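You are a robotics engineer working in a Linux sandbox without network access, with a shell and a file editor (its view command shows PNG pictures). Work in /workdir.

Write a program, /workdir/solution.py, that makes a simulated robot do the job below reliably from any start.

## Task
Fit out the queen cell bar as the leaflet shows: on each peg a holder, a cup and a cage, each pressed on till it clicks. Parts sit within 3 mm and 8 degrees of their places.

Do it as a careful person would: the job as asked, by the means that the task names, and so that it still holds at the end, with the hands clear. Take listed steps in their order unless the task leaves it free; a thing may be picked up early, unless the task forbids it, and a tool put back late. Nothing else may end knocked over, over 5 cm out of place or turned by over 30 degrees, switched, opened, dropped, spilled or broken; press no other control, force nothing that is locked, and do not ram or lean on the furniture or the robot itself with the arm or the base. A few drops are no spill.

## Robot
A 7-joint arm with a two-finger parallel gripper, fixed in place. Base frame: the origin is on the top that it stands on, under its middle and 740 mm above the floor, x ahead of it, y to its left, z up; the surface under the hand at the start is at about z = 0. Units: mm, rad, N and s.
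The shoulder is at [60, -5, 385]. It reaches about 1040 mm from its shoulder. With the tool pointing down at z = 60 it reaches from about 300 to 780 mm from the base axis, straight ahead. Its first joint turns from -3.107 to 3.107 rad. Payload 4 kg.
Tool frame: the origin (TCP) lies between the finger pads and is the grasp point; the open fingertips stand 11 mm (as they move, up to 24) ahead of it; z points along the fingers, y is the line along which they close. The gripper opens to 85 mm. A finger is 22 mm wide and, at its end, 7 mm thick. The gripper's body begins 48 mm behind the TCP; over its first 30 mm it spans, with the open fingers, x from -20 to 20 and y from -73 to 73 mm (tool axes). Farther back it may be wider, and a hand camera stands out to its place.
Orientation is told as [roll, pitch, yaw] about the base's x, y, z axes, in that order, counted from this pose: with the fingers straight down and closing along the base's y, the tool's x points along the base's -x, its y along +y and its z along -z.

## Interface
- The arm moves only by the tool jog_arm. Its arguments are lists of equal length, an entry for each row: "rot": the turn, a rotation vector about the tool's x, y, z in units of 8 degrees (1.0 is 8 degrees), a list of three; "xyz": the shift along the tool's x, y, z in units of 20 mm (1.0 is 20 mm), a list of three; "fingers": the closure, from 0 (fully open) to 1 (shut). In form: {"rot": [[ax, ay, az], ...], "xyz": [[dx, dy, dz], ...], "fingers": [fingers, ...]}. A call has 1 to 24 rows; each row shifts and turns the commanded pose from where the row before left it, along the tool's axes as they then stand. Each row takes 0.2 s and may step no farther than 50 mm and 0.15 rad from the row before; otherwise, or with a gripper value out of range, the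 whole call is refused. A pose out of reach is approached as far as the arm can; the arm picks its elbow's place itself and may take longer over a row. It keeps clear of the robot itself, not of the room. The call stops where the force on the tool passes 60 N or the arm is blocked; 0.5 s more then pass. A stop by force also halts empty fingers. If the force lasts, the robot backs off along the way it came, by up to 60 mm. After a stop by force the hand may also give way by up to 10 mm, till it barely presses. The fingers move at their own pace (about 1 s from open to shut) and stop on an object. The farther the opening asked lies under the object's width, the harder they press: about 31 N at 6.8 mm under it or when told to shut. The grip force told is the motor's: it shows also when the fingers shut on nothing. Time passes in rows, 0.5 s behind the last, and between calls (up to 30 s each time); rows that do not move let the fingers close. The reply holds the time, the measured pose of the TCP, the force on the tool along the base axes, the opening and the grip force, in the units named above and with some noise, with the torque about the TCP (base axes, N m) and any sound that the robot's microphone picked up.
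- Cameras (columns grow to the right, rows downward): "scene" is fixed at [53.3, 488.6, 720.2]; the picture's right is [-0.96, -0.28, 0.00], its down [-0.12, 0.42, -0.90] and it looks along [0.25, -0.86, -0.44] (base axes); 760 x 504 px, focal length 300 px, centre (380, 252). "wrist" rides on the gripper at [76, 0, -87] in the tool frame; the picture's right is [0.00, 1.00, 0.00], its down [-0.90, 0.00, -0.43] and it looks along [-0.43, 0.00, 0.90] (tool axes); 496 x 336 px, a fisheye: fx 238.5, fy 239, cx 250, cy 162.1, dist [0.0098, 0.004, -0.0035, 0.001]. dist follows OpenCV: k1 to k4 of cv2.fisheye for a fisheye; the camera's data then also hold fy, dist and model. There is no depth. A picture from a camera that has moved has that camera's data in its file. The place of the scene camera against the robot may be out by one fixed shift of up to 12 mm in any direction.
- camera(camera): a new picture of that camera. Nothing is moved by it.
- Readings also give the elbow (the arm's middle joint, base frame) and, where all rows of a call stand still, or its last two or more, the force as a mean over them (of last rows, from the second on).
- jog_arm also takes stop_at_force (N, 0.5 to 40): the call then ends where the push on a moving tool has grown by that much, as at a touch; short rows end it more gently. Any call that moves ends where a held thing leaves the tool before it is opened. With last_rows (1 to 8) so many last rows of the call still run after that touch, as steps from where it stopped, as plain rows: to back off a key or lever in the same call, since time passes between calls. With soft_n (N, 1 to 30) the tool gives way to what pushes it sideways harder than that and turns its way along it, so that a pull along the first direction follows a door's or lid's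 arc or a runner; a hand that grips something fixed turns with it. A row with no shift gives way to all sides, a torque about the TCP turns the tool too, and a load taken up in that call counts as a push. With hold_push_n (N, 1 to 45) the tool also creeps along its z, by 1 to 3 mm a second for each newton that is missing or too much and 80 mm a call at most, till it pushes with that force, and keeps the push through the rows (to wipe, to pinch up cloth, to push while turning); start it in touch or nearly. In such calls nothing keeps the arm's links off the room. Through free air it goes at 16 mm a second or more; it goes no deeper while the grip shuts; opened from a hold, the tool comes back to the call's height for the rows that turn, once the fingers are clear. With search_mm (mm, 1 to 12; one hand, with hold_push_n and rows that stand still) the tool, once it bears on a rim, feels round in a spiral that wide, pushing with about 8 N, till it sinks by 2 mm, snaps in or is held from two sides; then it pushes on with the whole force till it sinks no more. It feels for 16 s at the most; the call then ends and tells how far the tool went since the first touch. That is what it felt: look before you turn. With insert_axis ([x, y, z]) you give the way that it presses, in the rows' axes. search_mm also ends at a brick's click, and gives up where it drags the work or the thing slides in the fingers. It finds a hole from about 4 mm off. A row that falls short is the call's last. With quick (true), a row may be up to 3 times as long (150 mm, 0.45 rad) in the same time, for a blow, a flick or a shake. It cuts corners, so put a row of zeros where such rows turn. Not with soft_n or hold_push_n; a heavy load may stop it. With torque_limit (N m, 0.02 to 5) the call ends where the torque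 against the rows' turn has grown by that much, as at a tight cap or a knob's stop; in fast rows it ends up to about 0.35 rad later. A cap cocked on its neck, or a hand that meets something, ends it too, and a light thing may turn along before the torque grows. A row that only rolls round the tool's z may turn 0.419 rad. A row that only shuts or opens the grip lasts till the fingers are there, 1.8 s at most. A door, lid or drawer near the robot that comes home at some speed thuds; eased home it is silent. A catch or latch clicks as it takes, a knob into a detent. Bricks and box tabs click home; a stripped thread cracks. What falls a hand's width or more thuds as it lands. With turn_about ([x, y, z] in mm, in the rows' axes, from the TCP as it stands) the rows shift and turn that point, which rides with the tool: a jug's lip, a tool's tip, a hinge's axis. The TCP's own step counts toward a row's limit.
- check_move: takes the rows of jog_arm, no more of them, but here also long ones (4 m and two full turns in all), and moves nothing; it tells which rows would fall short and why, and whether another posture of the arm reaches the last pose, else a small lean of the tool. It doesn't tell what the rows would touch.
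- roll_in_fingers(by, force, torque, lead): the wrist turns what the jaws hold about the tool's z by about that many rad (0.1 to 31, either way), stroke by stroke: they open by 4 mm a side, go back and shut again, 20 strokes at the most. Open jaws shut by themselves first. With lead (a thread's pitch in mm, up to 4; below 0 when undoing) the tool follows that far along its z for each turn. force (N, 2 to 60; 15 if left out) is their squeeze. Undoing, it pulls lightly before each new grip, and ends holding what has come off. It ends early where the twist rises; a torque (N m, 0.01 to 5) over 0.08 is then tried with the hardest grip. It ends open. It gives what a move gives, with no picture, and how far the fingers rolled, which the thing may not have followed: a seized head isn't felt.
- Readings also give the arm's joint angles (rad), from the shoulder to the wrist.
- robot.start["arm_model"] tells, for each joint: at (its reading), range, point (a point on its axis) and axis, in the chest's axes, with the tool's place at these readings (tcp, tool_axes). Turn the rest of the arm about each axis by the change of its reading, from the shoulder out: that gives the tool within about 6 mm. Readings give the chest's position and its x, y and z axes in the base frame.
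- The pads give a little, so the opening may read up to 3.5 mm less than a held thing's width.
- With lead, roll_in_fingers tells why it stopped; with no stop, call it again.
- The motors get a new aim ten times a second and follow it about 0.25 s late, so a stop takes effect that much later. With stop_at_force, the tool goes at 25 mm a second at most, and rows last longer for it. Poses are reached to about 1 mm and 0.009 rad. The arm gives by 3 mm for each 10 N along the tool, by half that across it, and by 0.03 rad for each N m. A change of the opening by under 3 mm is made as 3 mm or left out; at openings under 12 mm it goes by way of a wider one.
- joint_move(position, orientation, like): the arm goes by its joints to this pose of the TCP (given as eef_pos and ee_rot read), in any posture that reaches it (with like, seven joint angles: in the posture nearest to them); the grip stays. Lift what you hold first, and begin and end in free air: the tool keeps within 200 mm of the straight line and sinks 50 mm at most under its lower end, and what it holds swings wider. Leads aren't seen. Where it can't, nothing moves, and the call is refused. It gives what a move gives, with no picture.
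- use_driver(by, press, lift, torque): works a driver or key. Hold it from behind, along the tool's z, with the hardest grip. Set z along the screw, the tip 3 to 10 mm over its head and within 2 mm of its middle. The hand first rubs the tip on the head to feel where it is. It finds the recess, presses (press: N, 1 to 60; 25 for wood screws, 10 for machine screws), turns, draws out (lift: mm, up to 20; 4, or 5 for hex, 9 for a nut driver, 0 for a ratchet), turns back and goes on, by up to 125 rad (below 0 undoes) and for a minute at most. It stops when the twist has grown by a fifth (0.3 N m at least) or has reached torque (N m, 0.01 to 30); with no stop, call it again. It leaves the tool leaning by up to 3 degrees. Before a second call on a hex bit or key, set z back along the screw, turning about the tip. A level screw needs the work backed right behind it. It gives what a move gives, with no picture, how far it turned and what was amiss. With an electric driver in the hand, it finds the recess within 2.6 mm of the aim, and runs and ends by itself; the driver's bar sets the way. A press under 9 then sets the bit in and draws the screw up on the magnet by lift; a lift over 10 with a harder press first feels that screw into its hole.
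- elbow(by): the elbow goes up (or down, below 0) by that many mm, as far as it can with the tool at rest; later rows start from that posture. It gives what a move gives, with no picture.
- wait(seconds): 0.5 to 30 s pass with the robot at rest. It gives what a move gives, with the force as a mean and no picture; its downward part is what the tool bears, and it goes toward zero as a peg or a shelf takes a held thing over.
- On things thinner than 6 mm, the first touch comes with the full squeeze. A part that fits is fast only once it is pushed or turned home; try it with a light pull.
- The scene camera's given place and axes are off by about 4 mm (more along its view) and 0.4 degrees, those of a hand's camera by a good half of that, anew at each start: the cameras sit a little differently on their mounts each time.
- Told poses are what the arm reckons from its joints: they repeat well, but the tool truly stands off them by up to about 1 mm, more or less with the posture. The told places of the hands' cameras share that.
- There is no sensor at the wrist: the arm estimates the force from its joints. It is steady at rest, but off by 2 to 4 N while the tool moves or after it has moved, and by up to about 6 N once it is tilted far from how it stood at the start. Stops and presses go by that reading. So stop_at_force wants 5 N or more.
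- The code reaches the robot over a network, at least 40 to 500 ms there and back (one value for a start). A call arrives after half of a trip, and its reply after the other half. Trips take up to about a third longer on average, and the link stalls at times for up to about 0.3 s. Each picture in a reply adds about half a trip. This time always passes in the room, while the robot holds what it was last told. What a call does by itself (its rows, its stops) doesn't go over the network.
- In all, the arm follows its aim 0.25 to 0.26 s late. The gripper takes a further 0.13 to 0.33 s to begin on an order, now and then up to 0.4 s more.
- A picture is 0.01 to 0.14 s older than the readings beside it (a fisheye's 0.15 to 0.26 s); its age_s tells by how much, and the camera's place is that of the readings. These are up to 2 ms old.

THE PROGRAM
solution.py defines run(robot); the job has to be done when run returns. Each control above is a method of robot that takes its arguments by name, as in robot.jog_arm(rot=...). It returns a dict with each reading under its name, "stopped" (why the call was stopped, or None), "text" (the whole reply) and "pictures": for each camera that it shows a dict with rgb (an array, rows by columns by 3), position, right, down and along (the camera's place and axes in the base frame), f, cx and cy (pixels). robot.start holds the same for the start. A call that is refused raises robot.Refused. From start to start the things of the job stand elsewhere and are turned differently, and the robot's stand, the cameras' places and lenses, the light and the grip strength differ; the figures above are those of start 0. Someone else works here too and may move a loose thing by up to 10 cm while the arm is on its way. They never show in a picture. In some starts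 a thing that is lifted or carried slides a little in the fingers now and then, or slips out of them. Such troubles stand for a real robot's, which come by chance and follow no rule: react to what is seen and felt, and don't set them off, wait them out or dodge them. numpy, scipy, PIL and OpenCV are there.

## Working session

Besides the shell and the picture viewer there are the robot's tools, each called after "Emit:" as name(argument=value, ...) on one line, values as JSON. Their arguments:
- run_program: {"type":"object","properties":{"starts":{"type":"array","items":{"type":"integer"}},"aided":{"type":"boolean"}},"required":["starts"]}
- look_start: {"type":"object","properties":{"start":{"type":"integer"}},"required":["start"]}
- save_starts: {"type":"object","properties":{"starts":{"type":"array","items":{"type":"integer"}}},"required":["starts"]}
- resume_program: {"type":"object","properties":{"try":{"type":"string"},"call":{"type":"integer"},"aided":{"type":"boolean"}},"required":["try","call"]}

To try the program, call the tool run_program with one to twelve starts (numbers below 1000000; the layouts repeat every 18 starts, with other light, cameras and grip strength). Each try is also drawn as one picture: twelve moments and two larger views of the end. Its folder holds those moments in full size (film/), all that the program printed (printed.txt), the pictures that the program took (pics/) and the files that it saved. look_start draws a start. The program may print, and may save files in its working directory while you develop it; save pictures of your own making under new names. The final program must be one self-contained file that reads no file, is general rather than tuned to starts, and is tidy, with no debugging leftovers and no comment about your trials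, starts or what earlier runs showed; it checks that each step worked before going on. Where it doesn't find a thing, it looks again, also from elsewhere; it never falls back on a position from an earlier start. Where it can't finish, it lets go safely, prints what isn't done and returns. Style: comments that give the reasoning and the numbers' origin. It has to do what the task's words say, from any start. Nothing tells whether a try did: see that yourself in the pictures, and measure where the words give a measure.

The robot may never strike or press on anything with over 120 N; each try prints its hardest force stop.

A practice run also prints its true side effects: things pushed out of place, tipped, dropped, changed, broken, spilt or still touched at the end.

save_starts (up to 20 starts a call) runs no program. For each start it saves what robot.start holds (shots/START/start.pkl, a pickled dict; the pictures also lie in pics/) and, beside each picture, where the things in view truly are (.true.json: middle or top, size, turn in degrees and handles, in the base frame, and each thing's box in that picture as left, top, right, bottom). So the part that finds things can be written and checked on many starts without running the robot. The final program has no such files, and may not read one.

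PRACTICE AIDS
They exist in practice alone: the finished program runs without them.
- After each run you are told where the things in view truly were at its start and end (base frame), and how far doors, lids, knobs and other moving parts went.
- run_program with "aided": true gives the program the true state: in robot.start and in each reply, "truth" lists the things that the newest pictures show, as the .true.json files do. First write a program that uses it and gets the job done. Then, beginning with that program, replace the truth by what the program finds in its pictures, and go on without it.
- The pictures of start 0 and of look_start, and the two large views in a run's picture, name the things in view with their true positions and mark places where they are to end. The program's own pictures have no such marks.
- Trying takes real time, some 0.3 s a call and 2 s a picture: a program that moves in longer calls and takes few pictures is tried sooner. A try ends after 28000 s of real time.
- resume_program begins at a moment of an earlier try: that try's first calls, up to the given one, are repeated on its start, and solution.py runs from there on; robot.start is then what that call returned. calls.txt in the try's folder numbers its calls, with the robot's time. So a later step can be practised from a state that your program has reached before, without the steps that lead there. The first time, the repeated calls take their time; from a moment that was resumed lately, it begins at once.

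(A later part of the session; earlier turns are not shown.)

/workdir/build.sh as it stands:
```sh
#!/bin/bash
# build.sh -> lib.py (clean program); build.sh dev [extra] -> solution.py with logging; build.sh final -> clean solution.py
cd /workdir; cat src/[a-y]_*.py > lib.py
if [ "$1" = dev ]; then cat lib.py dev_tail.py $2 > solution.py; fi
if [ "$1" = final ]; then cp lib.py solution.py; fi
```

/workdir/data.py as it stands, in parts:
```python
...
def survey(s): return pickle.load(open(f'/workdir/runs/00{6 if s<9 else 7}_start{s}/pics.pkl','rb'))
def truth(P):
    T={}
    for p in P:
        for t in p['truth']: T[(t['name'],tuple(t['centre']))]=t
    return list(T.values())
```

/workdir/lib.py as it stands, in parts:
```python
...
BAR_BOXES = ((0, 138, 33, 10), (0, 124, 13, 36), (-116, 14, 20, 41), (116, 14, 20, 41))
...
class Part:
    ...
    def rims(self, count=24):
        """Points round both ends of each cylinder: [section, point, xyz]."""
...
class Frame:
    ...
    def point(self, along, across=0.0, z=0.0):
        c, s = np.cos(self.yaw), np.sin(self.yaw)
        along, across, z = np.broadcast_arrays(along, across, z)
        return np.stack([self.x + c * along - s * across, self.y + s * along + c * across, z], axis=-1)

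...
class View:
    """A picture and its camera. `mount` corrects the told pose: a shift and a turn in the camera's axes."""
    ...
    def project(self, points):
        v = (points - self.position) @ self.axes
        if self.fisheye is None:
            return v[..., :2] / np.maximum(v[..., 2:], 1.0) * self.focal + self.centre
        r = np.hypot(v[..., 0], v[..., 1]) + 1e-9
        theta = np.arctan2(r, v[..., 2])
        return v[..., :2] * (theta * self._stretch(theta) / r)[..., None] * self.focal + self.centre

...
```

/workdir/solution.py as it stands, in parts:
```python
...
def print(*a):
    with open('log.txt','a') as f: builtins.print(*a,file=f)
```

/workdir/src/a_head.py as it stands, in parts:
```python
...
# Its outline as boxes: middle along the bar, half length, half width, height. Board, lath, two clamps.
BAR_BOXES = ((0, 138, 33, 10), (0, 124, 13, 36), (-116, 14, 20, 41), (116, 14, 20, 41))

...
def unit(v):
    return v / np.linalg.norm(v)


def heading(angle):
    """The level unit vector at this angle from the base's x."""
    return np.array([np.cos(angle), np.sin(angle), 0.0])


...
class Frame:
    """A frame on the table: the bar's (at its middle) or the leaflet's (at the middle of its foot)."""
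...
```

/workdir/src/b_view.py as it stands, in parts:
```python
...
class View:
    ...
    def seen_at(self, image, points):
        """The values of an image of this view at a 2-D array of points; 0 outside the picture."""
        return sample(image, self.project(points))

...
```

```bash
cd /workdir && cat base.py data.py t_cal.py mp.py mc.py; cat solution.py | tail -60; ls runs
```

```text
import numpy as np, cv2, pickle
from scipy.spatial.transform import Rotation as Rot
DOWN=np.diag([-1.,1.,-1.])
def pose(r):
    return np.array(r['eef_pos'],float), Rot.from_euler('xyz',r['ee_rot']).as_matrix()@DOWN
def ori(yaw=0,pitch=0,roll=0):
    return Rot.from_euler('xyz',[roll,pitch,yaw]).as_matrix()@DOWN
class Arm:
    def __init__(s,robot):
        s.r=robot; s.last=robot.start; s.g=0.; s.pics=[]
    def rows(s,wps,step=40,turn=0.14):
        p,R=pose(s.last); X=[];A=[]
        for q,Q in wps:
            q=np.array(q,float)
            rv=Rot.from_matrix(R.T@Q).as_rotvec()
            n=max(1,int(np.ceil(max(np.linalg.norm(q-p)/step,np.linalg.norm(rv)/turn))))
            d=(q-p)/n
            for i in range(n):
                X.append((R.T@d/20).tolist()); A.append((np.degrees(rv/n)/8).tolist())
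                R=R@Rot.from_rotvec(rv/n).as_matrix()
            p=q
        return X,A
    def go(s,*wps,step=40,**kw):
        X,A=s.rows(wps,step)
        for i in range(0,len(X),24):
            s.last=s.r.jog_arm(xyz=X[i:i+24],rot=A[i:i+24],fingers=[s.g]*len(X[i:i+24]),**kw)
            if s.last['stopped']: break
        print('go',np.round(wps[-1][0],1),'->',s.last['text'].replace('\n',' | '),list(s.last.get('pictures',{})))
        return s.last
    def grip(s,g):
        s.g=g
        s.last=s.r.jog_arm(xyz=[[0,0,0]],rot=[[0,0,0]],fingers=[g])
        print('grip',g,'->',s.last['text'].replace('\n',' | '))
    def pic(s,c='wrist'):
        r=s.r.camera(camera=c); p=r['pictures'][c]; p['tcp']=pose(s.last); p['opening']=s.last['opening']; s.pics.append(p); 
        pickle.dump(s.pics,open('pics.pkl','wb'))
        print('pic',len(s.pics)-1,r['text'].replace('\n',' | '))
        return p
SH=np.array([60.,0.,384.8]); L1,L2,L3=420.8,314.4,309.5
def ik(p,R):
    w=np.array(p,float)-L3*R[:,2]-SH
    d=np.linalg.norm(w); c=(d*d-L1*L1-L2*L2)/(2*L1*L2)
    if abs(c)>1: return None
    q4=np.arccos(c); q1=np.arctan2(w[1],w[0])
    q2=np.arctan2(np.hypot(w[0],w[1]),w[2])-np.arctan2(L2*np.sin(q4),L1+L2*np.cos(q4))
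    M=Rot.from_euler('ZY',[q1,q2+q4]).as_matrix().T@R@np.diag([-1.,-1,1])
    a,b,c=Rot.from_matrix(M).as_euler('ZYZ')
    return np.array([q1,q2,0,q4,-a,b,-c])
def jm(a,p,R):
    q=ik(p,R)
    a.last=a.r.joint_move(position=list(map(float,p)),orientation=Rot.from_matrix(R@DOWN).as_euler('xyz').tolist(),like=q.tolist())
    print('jm',p,np.round(q,3),a.last['text'].replace('\n',' | '))
def short(r): return ' '.join(f"{k}={r.get(k)}" for k in ('time','eef_pos','ee_rot','wrist_force','opening','finger_force','stopped'))
def brief(r):
    skip=('joint angles','elbow','joints allow','chest','time','ee_rot')
    return ' | '.join(l for l in r['text'].split('\n') if not l.startswith(skip))
class Arm2(Arm):
    cmd=None
    def go(s,*wps,step=40,tail=0,quiet=False,**kw):
        p,R=s.cmd or pose(s.last); X=[];A=[]
        for q,Q in wps:
            q=np.array(q,float)
            rv=Rot.from_matrix(R.T@Q).as_rotvec()
            n=max(1,int(np.ceil(max(np.linalg.norm(q-p)/step,np.linalg.norm(rv)/.14))))
            d=(q-p)/n
            for i in range(n):
                X.append((R.T@d/20).tolist()); A.append((np.degrees(rv/n)/8).tolist())
                R=R@Rot.from_rotvec(rv/n).as_matrix()
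            p=q
        X+=[[0,0,0]]*tail;A+=[[0,0,0]]*tail
        s.cmd=(p,R)
        for i in range(0,len(X),24):
            s.last=s.r.jog_arm(xyz=X[i:i+24],rot=A[i:i+24],fingers=[s.g]*len(X[i:i+24]),**kw)
            if s.last['stopped']: s.cmd=None; break
        if not quiet or s.last['stopped']: print('go',np.round(p,1),brief(s.last))
        return s.last
    def width(s,w,n=1):
        s.g=1-w/85
        s.last=s.r.jog_arm(xyz=[[0,0,0]]*n,rot=[[0,0,0]]*n,fingers=[s.g]*n)
        print('width',w,brief(s.last))
    def pic(s,c='wrist'):
        r=s.r.camera(camera=c); p=r['pictures'][c]; p['tcp']=pose(s.last); p['opening']=s.last['opening']; p['truth']=r.get('truth'); s.pics.append(p); 
        pickle.dump(s.pics,open('pics.pkl','wb'))
        print('pic',len(s.pics)-1,[(t['name'],t['centre'],t['tilt'],t['foot_top_z']) for t in r.get('truth',[]) if t['foot_top_z'][0]>1 or t['tilt']])
        return p
import pickle,glob,numpy as np
def survey(s): return pickle.load(open(f'/workdir/runs/00{6 if s<9 else 7}_start{s}/pics.pkl','rb'))
def truth(P):
    T={}
    for p in P:
        for t in p['truth']: T[(t['name'],tuple(t['centre']))]=t
    return list(T.values())
from lib import *
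from data import *
import time
np.set_printoptions(precision=2,suppress=True,linewidth=200)
out={}
for s in range(18):
    P=survey(s); t=time.time()
    b0=find_bar(View(P[0]),Frame(450,130,0),450,np.radians(np.arange(-90,90,4)),3.0)
    b1=find_bar(View(P[1]),b0,50,np.radians(np.arange(-8,8.1,1)),1.0)
    V=[View(P[i]) for i in (4,7,8,9)]
    N=[find_nails(v,b1) for v in V]
    b,m=calibrate(V,b1); out[s]=(b,m)
    E=[np.array([v.project(b.point(*NAILS[n],PLATE_Z))-px for n,px in nn]) for v,nn in zip(V,N)]
    f=lambda b:np.array([b.x,b.y,np.degrees(b.yaw)])
    print(s,(f(b0)-f(b)).round(),(f(b1)-f(b)).round(1),f(b),m[:3],(m[3:]*1000).round(1),[(len(e),round(float(np.median(np.linalg.norm(e,axis=1))),2)) for e in E],round(time.time()-t,1))
pickle.dump(out,open('cal.pkl','wb'))
import pickle,sys,numpy as np,cv2
P=pickle.load(open(sys.argv[1],'rb'))
idx=eval(sys.argv[2]); sc=float(sys.argv[3]); nc=int(sys.argv[4])
ims=[cv2.resize(P[i]['rgb'],None,fx=sc,fy=sc,interpolation=cv2.INTER_CUBIC) for i in idx]
while len(ims)%nc: ims.append(ims[0]*0)
cv2.imwrite('tmp/m.png',np.vstack([np.hstack(ims[i:i+nc]) for i in range(0,len(ims),nc)])[...,::-1])
import pickle,sys,numpy as np,cv2
P=pickle.load(open(sys.argv[1],'rb'))
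idx=eval(sys.argv[2]); sc=float(sys.argv[3]); nc=int(sys.argv[4]); x0,x1,y0,y1=eval(sys.argv[5]) if len(sys.argv)>5 else (190,310,120,250)
ims=[]
for i in idx:
    im=cv2.resize(P[i]['rgb'][y0:y1,x0:x1],None,fx=sc,fy=sc,interpolation=cv2.INTER_CUBIC)
    cv2.putText(im,str(i),(3,15),0,.5,(255,0,0),1); ims.append(im)
while len(ims)%nc: ims.append(ims[0]*0)
cv2.imwrite('tmp/m.png',np.vstack([np.hstack(ims[i:i+nc]) for i in range(0,len(ims),nc)])[...,::-1])
        return s.last
    def width(s,w,n=1):
        s.g=1-w/85
        s.last=s.r.jog_arm(xyz=[[0,0,0]]*n,rot=[[0,0,0]]*n,fingers=[s.g]*n)
        print('width',w,brief(s.last))
    def pic(s,c='wrist'):
        r=s.r.camera(camera=c); p=r['pictures'][c]; p['tcp']=pose(s.last); p['opening']=s.last['opening']; p['truth']=r.get('truth'); s.pics.append(p); 
        pickle.dump(s.pics,open('pics.pkl','wb'))
        print('pic',len(s.pics)-1,[(t['name'],t['centre'],t['tilt'],t['foot_top_z']) for t in r.get('truth',[]) if t['foot_top_z'][0]>1 or t['tilt']])
        return p
import numpy as np,cv2,pickle
class Cam:
    def __init__(s,p):
        s.p=np.array(p['position'],float); s.R=np.array([p['right'],p['down'],p['along']],float).T
        u,_,v=np.linalg.svd(s.R); s.R=u@v
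        s.f=np.array([p['f'],p.get('fy',p['f'])]); s.c=np.array([p['cx'],p['cy']]); s.k=p.get('dist'); s.rgb=p['rgb']
    def proj(s,X):
        v=(np.asarray(X,float)-s.p)@s.R
        if s.k is None: return v[...,:2]/v[...,2:]*s.f+s.c
        r=np.hypot(v[...,0],v[...,1])+1e-12; t=np.arctan2(r,v[...,2]); t2=t*t; k=s.k
        d=t*(1+t2*(k[0]+t2*(k[1]+t2*(k[2]+t2*k[3]))))
        return v[...,:2]*(d/r)[...,None]*s.f+s.c
    def rect(s,x0,x1,y0,y1,z,res,img=None):
        X,Y=np.meshgrid(np.arange(x0,x1,res),np.arange(y1,y0,-res))
        uv=s.proj(np.stack([X,Y,X*0+z],-1)).astype(np.float32)
        return cv2.remap(s.rgb if img is None else img,uv[...,0],uv[...,1],cv2.INTER_CUBIC)
def find_bar(c):
    res=2.5; x0,x1,y0,y1=60,940,-500,760
    X,Y=np.meshgrid(np.arange(x0,x1,res),np.arange(y0,y1,res))
    uv=c.proj(np.stack([X,Y,X*0+35],-1)).astype(np.float32)
    im=cv2.GaussianBlur(cv2.remap(c.rgb,uv[...,0],uv[...,1],cv2.INTER_LINEAR).astype(np.float32),(0,0),1.2)+5
    r,g,b=cv2.split(im)
    L=np.log(g+b); red=(r-g)/(r+g)
    def at(m,d): return cv2.warpAffine(m,np.float32([[1,0,-d[0]/res],[0,1,-d[1]/res]]),m.shape[::-1],flags=cv2.INTER_NEAREST)
    best=[]
    for yaw in np.radians(np.arange(-90,90,3)):
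        u=np.array([np.cos(yaw),np.sin(yaw)]); n=np.array([-u[1],u[0]])
        plate=np.clip(red/.04,0,1)
        e=sum(np.clip((at(L,s*22*u)-L)/.5,-.5,1)*(np.abs(at(red,s*22*u))<.08) for s in (-1,1))*plate
        s=sum(at(e,k*54*u) for k in (-1.5,-.5,.5,1.5))
        s=cv2.GaussianBlur(s,(0,0),1.5)
        best.append((s,yaw))
    S=np.array([b[0] for b in best]); k,i,j=np.unravel_index(S.argmax(),S.shape)
    M=S.max(0); far=np.hypot(X-X[i,j],Y-Y[i,j])>200
    return X[i,j],Y[i,j],round(np.degrees(best[k][1])),S.max().round(1),M[far].max().round(1)
def run(robot):
    a=Arm2(robot)
    p,R=pose(robot.start)
    a.go(([p[0],p[1],390],R),quiet=True)
    x,y,yaw,_,_=find_bar(Cam(a.pic('scene'))); yaw=np.radians(yaw)
    c=np.array([x,y]);u=np.array([np.cos(yaw),np.sin(yaw)]); n=np.array([-u[1],u[0]])
    def at(s,t,z,dy,pitch=0): return np.r_[c+s*u+t*n,z],ori(yaw+np.pi+dy,pitch)
    a.go((np.r_[c,390],R),quiet=True)
    jm(a,*at(0,0,390,0)); a.cmd=None
    h=np.pi/2
    for v in [(-20,0,300,0),(-170,0,240,0),(-130,50,260,-h),(-30,10,120,-h),(130,50,260,-h),(220,0,260,0,.4),(20,0,120,0),(-60,0,120,0),(30,-10,120,h),(130,-50,260,h),(-130,-50,260,h)]:
        r=a.go(at(*v),tail=3); print(r['joint angles']); a.pic()
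import builtins
def print(*a):
    with open('log.txt','a') as f: builtins.print(*a,file=f)
002_start1
003_start0
004_start0
005_start0
006_start0
006_start1
006_start2
006_start3
006_start4
006_start5
006_start6
006_start7
006_start8
007_start10
007_start11
007_start12
007_start13
007_start14
007_start15
007_start16
007_start17
007_start9
```

```bash
cd /workdir && python mp.py runs/006_start1/pics.pkl 'range(1,12)' 0.8 4; python - <<'E'
from data import *
P=survey(1)
for t in truth(P): print(t)
E
```

```text
{'name': 'cup holder', 'centre': [697.0, 62.0, 10.0], 'size': [26.0, 24.0, 20.0], 'yaw': -112.0, 'tilt': 0, 'foot_top_z': [0.0, 20.0]}
{'name': 'cell cup', 'centre': [741.0, -157.0, 9.0], 'size': [12.0, 12.0, 17.0], 'yaw': 53.0, 'tilt': 0, 'foot_top_z': [0.0, 17.0]}
{'name': 'roller cage', 'centre': [408.0, -62.0, 36.0], 'size': [26.0, 25.0, 72.0], 'yaw': -99.0, 'tilt': 0, 'foot_top_z': [0.0, 72.0]}
{'name': 'cup holder', 'centre': [764.0, -81.0, 10.0], 'size': [26.0, 24.0, 20.0], 'yaw': -72.0, 'tilt': 0, 'foot_top_z': [0.0, 20.0]}
{'name': 'cell cup', 'centre': [319.0, -99.0, 9.0], 'size': [12.0, 12.0, 17.0], 'yaw': -136.0, 'tilt': 0, 'foot_top_z': [0.0, 17.0]}
{'name': 'roller cage', 'centre': [158.0, -24.0, 36.0], 'size': [26.0, 25.0, 72.0], 'yaw': 130.0, 'tilt': 0, 'foot_top_z': [0.0, 72.0]}
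{'name': 'cup holder', 'centre': [658.0, -63.0, 10.0], 'size': [26.0, 24.0, 20.0], 'yaw': 58.0, 'tilt': 0, 'foot_top_z': [0.0, 20.0]}
{'name': 'cell cup', 'centre': [473.0, -159.0, 9.0], 'size': [12.0, 12.0, 17.0], 'yaw': -19.0, 'tilt': 0, 'foot_top_z': [0.0, 17.0]}
{'name': 'roller cage', 'centre': [593.0, -42.0, 36.0], 'size': [26.0, 25.0, 72.0], 'yaw': -133.0, 'tilt': 0, 'foot_top_z': [0.0, 72.0]}
{'name': 'cup holder', 'centre': [695.0, 6.0, 10.0], 'size': [26.0, 24.0, 20.0], 'yaw': -173.0, 'tilt': 0, 'foot_top_z': [0.0, 20.0]}
{'name': 'cell cup', 'centre': [356.0, 172.0, 9.0], 'size': [12.0, 12.0, 17.0], 'yaw': -164.0, 'tilt': 0, 'foot_top_z': [0.0, 17.0]}
{'name': 'roller cage', 'centre': [621.0, 84.0, 36.0], 'size': [26.0, 25.0, 72.0], 'yaw': 164.0, 'tilt': 0, 'foot_top_z': [0.0, 72.0]}
{'name': 'cell bar leaflet', 'centre': [590.0, -303.0, 133.0], 'size': [420.0, 193.0, 265.0], 'yaw': -176.0, 'tilt': 0, 'foot_top_z': [0.0, 265.0]}
{'name': 'grafting tool', 'centre': [99.0, -260.0, 4.0], 'size': [142.0, 11.0, 8.0], 'yaw': -156.0, 'tilt': 0, 'foot_top_z': [0.0, 8.0]}
{'name': 'bee candy tin', 'centre': [920.0, -300.0, 30.0], 'size': [92.0, 92.0, 60.0], 'yaw': 168.0, 'tilt': 0, 'foot_top_z': [0.0, 60.0]}
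```

View /workdir/tmp/m.png

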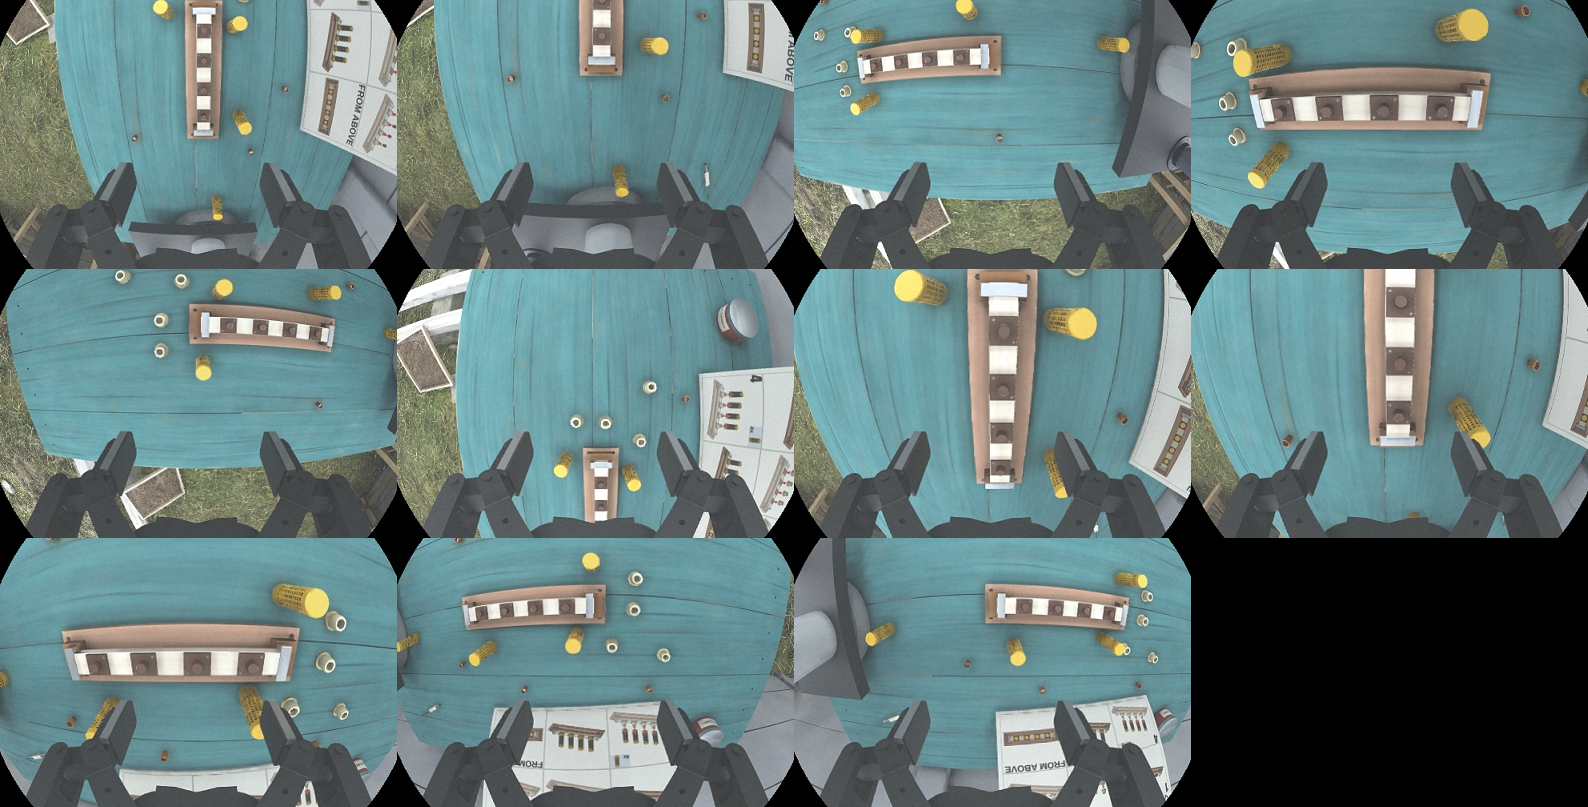

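View /workdir/start0/pics/000_scene.png

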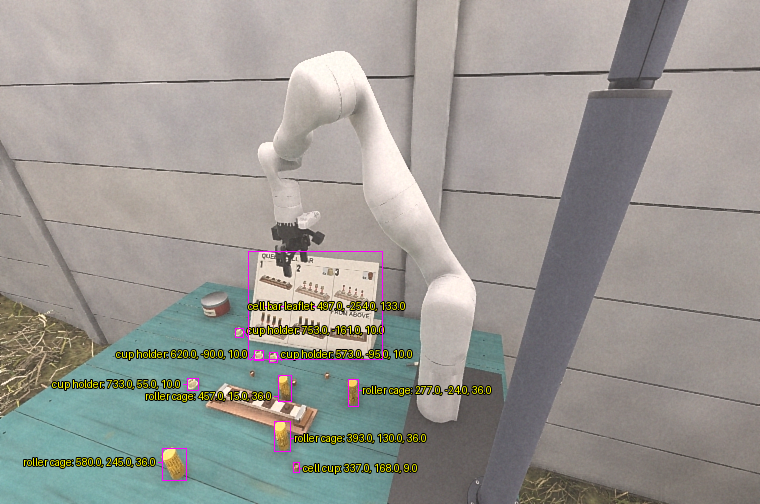

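```bash
cd /workdir && ./build.sh && cat > draw.py <<'E'
import numpy as np, cv2, pickle
from lib import *
def canvas(v,sc): return cv2.resize(np.asarray(v.picture['rgb']),None,fx=sc,fy=sc,interpolation=cv2.INTER_CUBIC).copy()
def line(im,v,a,b,sc,col=(255,0,0),n=12):
    p=(v.project(np.linspace(a,b,n))+.5)*sc-.5
    cv2.polylines(im,[np.round(p*16).astype(np.int32)],False,col,1,cv2.LINE_AA,4)
def box(im,v,f,s,hl,hw,z0,z1,sc,col=(255,0,0),t=0):
    c=[(s-hl,t-hw),(s+hl,t-hw),(s+hl,t+hw),(s-hl,t+hw)]
    for i in range(4):
        for z in (z0,z1): line(im,v,f.point(*c[i],z),f.point(*c[(i+1)%4],z),sc,col)
        line(im,v,f.point(*c[i],z0),f.point(*c[i],z1),sc,col)
def part(im,v,p,sc,col=(255,0,0)):
    for r in p.rims(32):
        h=cv2.convexHull(np.round(((v.project(r)+.5)*sc-.5)*16).astype(np.int32))
        cv2.polylines(im,[h],True,col,1,cv2.LINE_AA,4)
def save(ims,nc,name='tmp/m.png'):
    ims=list(ims)
    while len(ims)%nc: ims.append(ims[0]*0)
    cv2.imwrite(name,np.vstack([np.hstack(ims[i:i+nc]) for i in range(0,len(ims),nc)])[...,::-1])
E
python - <<'E'
from draw import *
from data import *
cal=pickle.load(open('cal.pkl','rb'))
P=survey(1); bar,m=cal[1]
ims=[]
for i in (4,9):
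    v=View(P[i],m); im=canvas(v,4)
    for (s,hl,hw,h),c in zip(BAR_BOXES,[(255,0,0),(0,0,255),(0,255,0),(0,255,0)]): box(im,v,bar,s,hl,hw,0,h,4,c)
    ims.append(im[280:800,200:1700])
save(ims,1)
E
```

```text
(no output)
```

View /workdir/tmp/m.png

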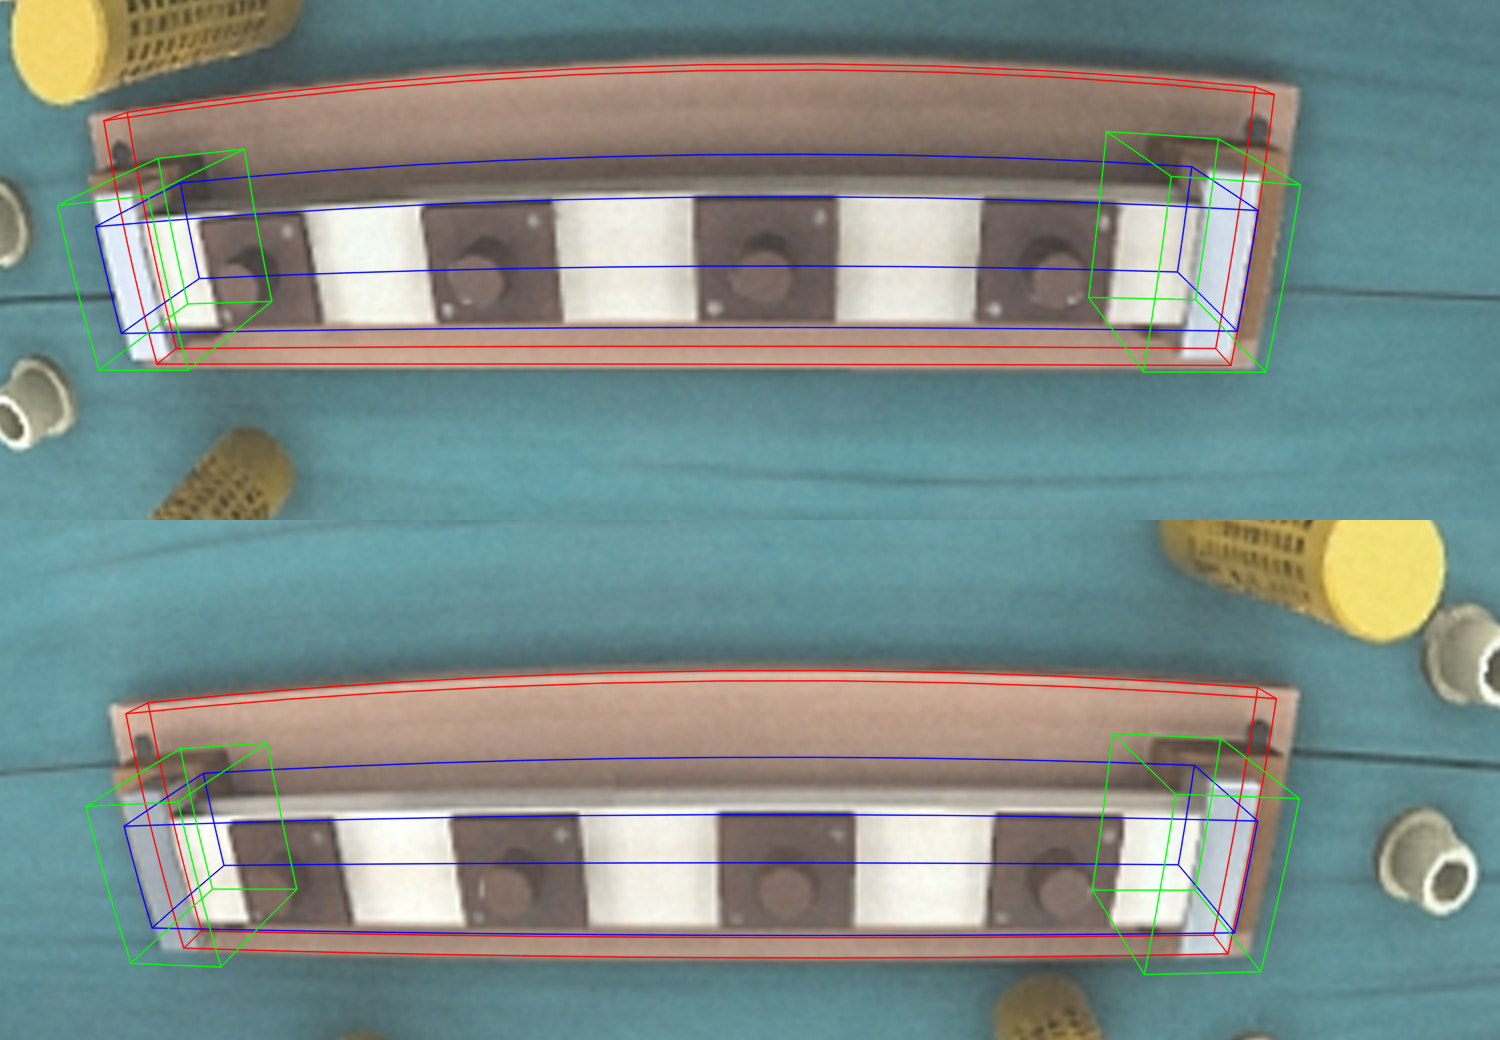

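```bash
cd /workdir && cat > t_board.py <<'E'
from draw import *
from data import *
cal=pickle.load(open('cal.pkl','rb'))
# visual hull of bar via space carving, aggregated over layouts
A,T,Z=np.meshgrid(np.arange(-160,160.1,1),np.arange(-50,50.1,1),np.arange(0,60,2.),indexing='ij')
cnt=np.zeros(A.shape)
for s in range(0,18,2):
    P=survey(s); bar,m=cal[s]
    X=bar.point(A,T,Z).reshape(A.shape[0],-1,3)
    c=0
    for i in range(1,12):
        v=View(P[i],m)
        c=c+(v.seen_at(v.chroma[...,0]<-0.1,X)>.5).reshape(A.shape)
    cnt+=c>=1
    o=c<1
    print(s,[(z*2,A[:,:,0][o[:,:,z]&(abs(T[:,:,0])<5)][[0,-1]].tolist(),T[150,:,0][o[150,:,z]][[0,-1]].tolist()) for z in (0,3,5,7,10)])
o=cnt<4
H=(o.cumprod(2).sum(2)*2)
np.set_printoptions(linewidth=250)
print(H[[10,14,16,18,20,25,30,35,40,45,50,60,80,160,270,280,290,300,304,306,310]][:,10:91:4])
E
python t_board.py
python - <<'E'
from draw import *
from data import *
cal=pickle.load(open('cal.pkl','rb'))
ims=[]
for s in (1,3):
  P=survey(s); bar,m=cal[s]
  t=[t for t in truth(P) if 'leaflet' in t['name']][0]
  f=Frame(*t['centre'][:2],np.radians(t['yaw']+180))
  for i in (1,6):
    v=View(P[i],m); im=canvas(v,1.6)
    box(im,v,f,0,210,96.5,0,265,1.6)
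    for e in (-210,210): line(im,v,f.point(e,96,0),f.point(e,96-265*np.tan(np.radians(25)),265),1.6,(0,0,255))
    ims.append(im)
save(ims,2)
E
```

```text
0 [(0, [-145.0, 144.0], [-35.0, 35.0]), (6, [-145.0, 146.0], [-36.0, 36.0]), (10, [-145.0, 145.0], [-34.0, 35.0]), (14, [-143.0, 143.0], [-32.0, 33.0]), (20, [-139.0, 138.0], [-29.0, 30.0])]
2 [(0, [-146.0, 146.0], [-36.0, 35.0]), (6, [-145.0, 146.0], [-35.0, 35.0]), (10, [-145.0, 145.0], [-35.0, 35.0]), (14, [-143.0, 142.0], [-33.0, 33.0]), (20, [-139.0, 138.0], [-30.0, 30.0])]
4 [(0, [-146.0, 146.0], [-34.0, 36.0]), (6, [-145.0, 147.0], [-35.0, 36.0]), (10, [-145.0, 145.0], [-35.0, 35.0]), (14, [-142.0, 142.0], [-33.0, 33.0]), (20, [-138.0, 139.0], [-30.0, 30.0])]
6 [(0, [-146.0, 145.0], [-35.0, 50.0]), (6, [-146.0, 146.0], [-36.0, 50.0]), (10, [-144.0, 145.0], [-35.0, 50.0]), (14, [-142.0, 143.0], [-32.0, 50.0]), (20, [-139.0, 138.0], [-29.0, 50.0])]
8 [(0, [-147.0, 145.0], [-36.0, 35.0]), (6, [-146.0, 146.0], [-50.0, 36.0]), (10, [-145.0, 145.0], [-50.0, 35.0]), (14, [-143.0, 143.0], [-50.0, 33.0]), (20, [-139.0, 138.0], [-50.0, 31.0])]
10 [(0, [-146.0, 147.0], [-50.0, 36.0]), (6, [-145.0, 147.0], [-50.0, 36.0]), (10, [-145.0, 145.0], [-50.0, 34.0]), (14, [-143.0, 143.0], [-50.0, 33.0]), (20, [-137.0, 138.0], [-50.0, 30.0])]
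12 [(0, [-147.0, 146.0], [-35.0, 36.0]), (6, [-146.0, 146.0], [-36.0, 36.0]), (10, [-145.0, 146.0], [-35.0, 35.0]), (14, [-143.0, 143.0], [-33.0, 33.0]), (20, [-140.0, 138.0], [-30.0, 31.0])]
14 [(0, [-146.0, 144.0], [-35.0, 36.0]), (6, [-146.0, 145.0], [-36.0, 36.0]), (10, [-145.0, 145.0], [-35.0, 35.0]), (14, [-142.0, 143.0], [-33.0, 33.0]), (20, [-139.0, 138.0], [-30.0, 29.0])]
16 [(0, [-146.0, 146.0], [-50.0, 35.0]), (6, [-146.0, 146.0], [-50.0, 36.0]), (10, [-145.0, 145.0], [-50.0, 35.0]), (14, [-143.0, 143.0], [-50.0, 33.0]), (20, [-139.0, 139.0], [-48.0, 30.0])]
[[ 0  0  0  0  0  0  0  0  0  0  0  0  0  0  0  0  0  0  0  0  0]
 [ 0  0  8  8 10 10  8  8  8  4  4  4  4  6 10 10 10  8  8  0  0]
 [ 0  0 12 12 12 12 14 14 12 12 14 14 12 14 14 14 12 12 12  0  0]
 [ 0  8 14 14 14 16 16 16 16 16 16 16 16 16 16 16 14 14 14  0  0]
 [ 0  8 14 16 16 20 20 20 20 20 20 20 20 20 20 20 16 14 14  0  0]
 [ 0 10 16 20 20 24 26 26 26 26 26 26 26 26 26 26 20 18 18  0  0]
 [ 0 10 16 22 24 30 30 30 30 30 30 30 30 30 32 32 24 22 16  8  0]
 [ 0 10 18 24 28 34 36 36 36 36 36 36 36 36 36 36 28 26 18  0  0]
 [ 0 10 18 24 32 36 40 40 40 40 40 40 40 40 40 38 32 26 18  0  0]
 [ 0 10 18 24 32 38 44 44 44 44 44 44 44 44 44 40 34 26 18  0  0]
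 [ 0 10 16 24 32 40 48 48 48 48 48 48 48 48 48 40 34 26 18  8  0]
 [ 0 10 18 24 32 40 48 56 56 56 54 54 56 56 48 40 34 26 18  0  0]
 [ 0 10 18 26 32 40 48 54 60 60 60 60 60 58 50 42 34 26 18  0  0]
 [ 0  0 18 26 34 40 48 56 60 60 60 60 60 58 50 42 34 26 18  0  0]
 [ 0  0 18 24 32 40 48 52 52 52 54 54 52 50 48 40 34 26 18  0  0]
 [ 0  0 18 24 32 40 42 42 42 42 42 42 42 42 40 38 32 26 18  0  0]
 [ 0  0 18 24 30 30 30 30 30 30 30 30 30 30 30 30 28 24 16  8  0]
 [ 0  0 16 16 16 20 20 18 18 18 18 18 18 20 20 20 18 16 14  0  0]
 [ 0  0 12 12 12 14 14 14 14 14 12 14 12 14 14 14 12 12 12  0  0]
 [ 0  0  0  0  0  0  0  0  0  0  0  0  0  0 10 10  0  0  0  0  0]
 [ 0  0  0  0  0  0  0  0  0  0  0  0  0  0  0  0  0  0  0  0  0]]
```

View /workdir/tmp/m.png

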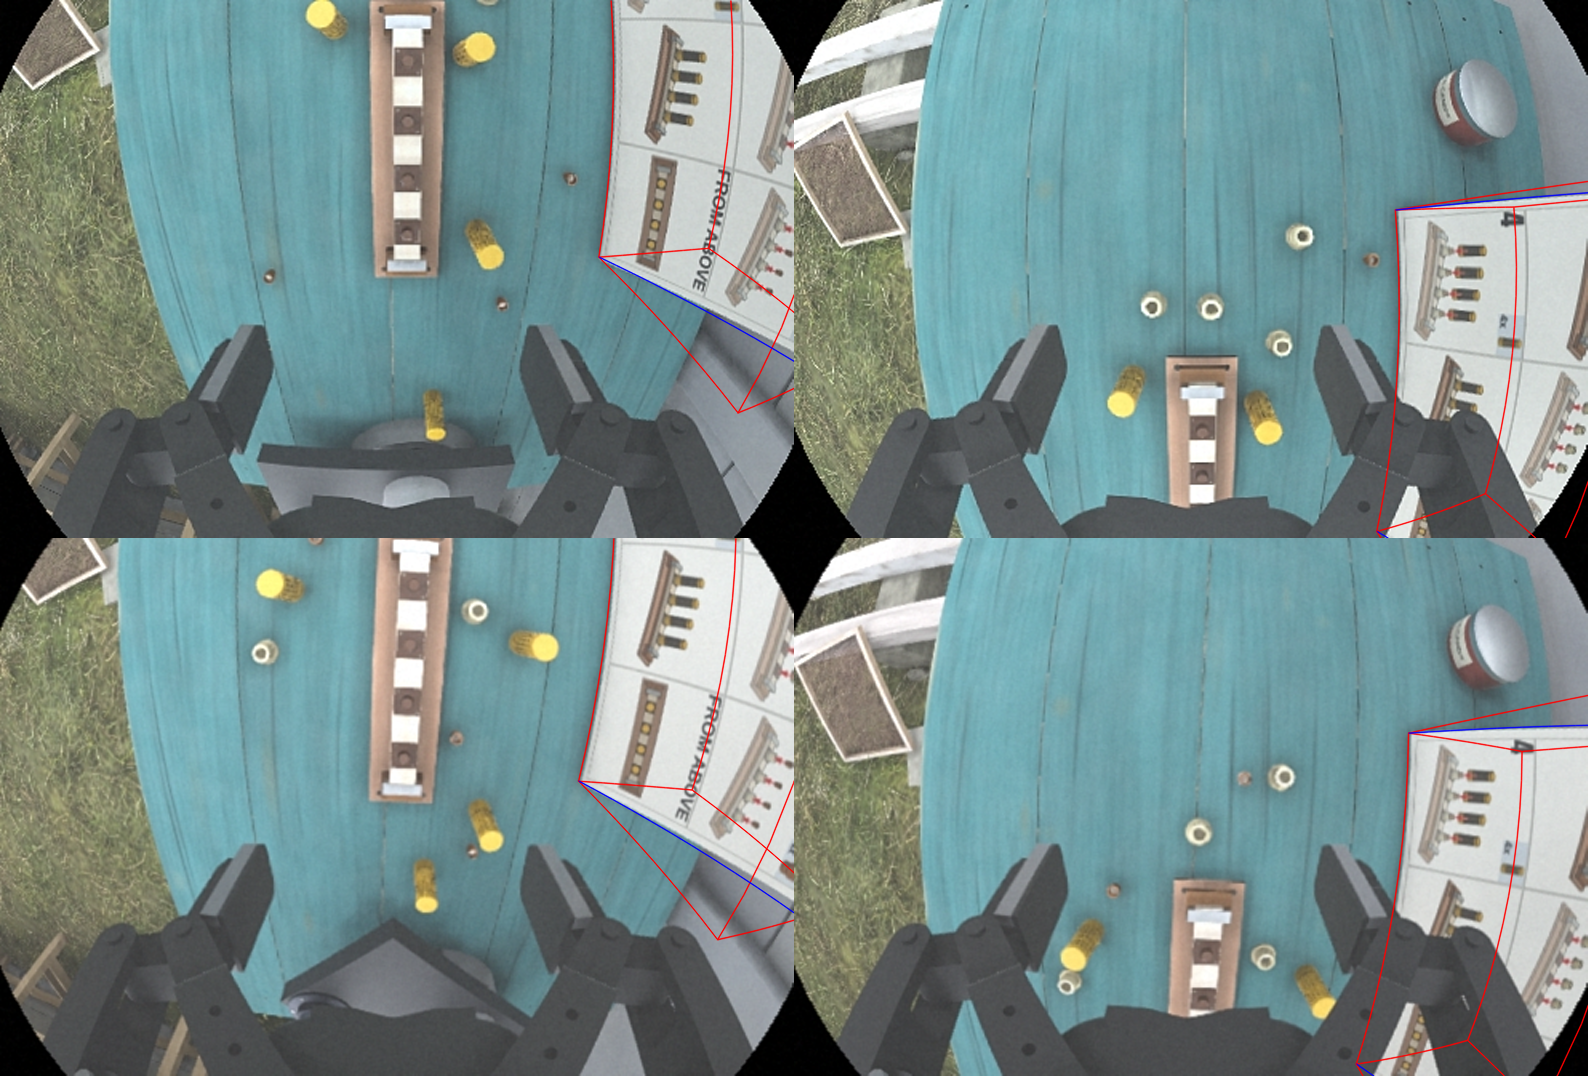

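```bash
cd /workdir && python - <<'E'
import re
s=open('src/a_head.py').read()
s=s.replace("((0, 138, 33, 10), (0, 124, 13, 36), (-116, 14, 20, 41), (116, 14, 20, 41))","((0, 145, 35, 10), (0, 124, 13, 36), (-120, 12, 21, 40), (120, 12, 21, 40))")
s=s.replace("np.radians(25)","np.radians(27)")
s=s.replace("    return v / np.linalg.norm(v)\n","    return v / (np.linalg.norm(v, axis=-1, keepdims=True) + 1e-12)\n")
s=s.replace("    return np.array([np.cos(angle), np.sin(angle), 0.0])","    return np.stack([np.cos(angle), np.sin(angle), np.zeros_like(angle)], axis=-1)")
open('src/a_head.py','w').write(s)
E
python mc.py runs/005_start0/pics.pkl 'range(0,25)' 2 7 '(190,310,90,250)'; python - <<'E'
import pickle,numpy as np
P=pickle.load(open('/workdir/runs/005_start0/pics.pkl','rb'))
for i,p in enumerate(P): print(i,p['tcp'][0],p['opening'])
E
```

```text
0 [573.  -95.   69.6] 40.1
1 [573.9 -95.1  29.3] 40.1
2 [574.  -95.2  29.5] 19.0
3 [573.4 -95.2 200.9] 19.0
4 [527.4  64.5  80.6] 19.0
5 [526.6  65.   72.3] 18.7
6 [527.1  64.6  66.8] 18.7
7 [526.   62.9  94.4] 40.1
8 [589.7 -22.7  68.5] 29.9
9 [590.  -23.2  28.6] 29.9
10 [590.2 -23.2  28.8] 12.2
11 [589.7 -22.4 194.8] 12.2
12 [525.5  63.5  94.1] 12.2
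13 [526.7  65.   81.5] 12.2
14 [527.2  65.   80.3] 12.2
15 [526.7  64.7 109.9] 29.9
16 [580.5 245.1 104.6] 44.9
17 [580.4 245.2  64.5] 44.9
18 [580.5 245.2  64.7] 24.1
19 [581.1 244.8 190.4] 24.1
20 [527.   64.  140.1] 24.1
21 [526.8  64.9 109.6] 24.1
22 [528.8  64.7 104.2] 24.1
23 [526.2  65.2 162.1] 45.2
24 [526.8  64.4 212. ] 45.2
```

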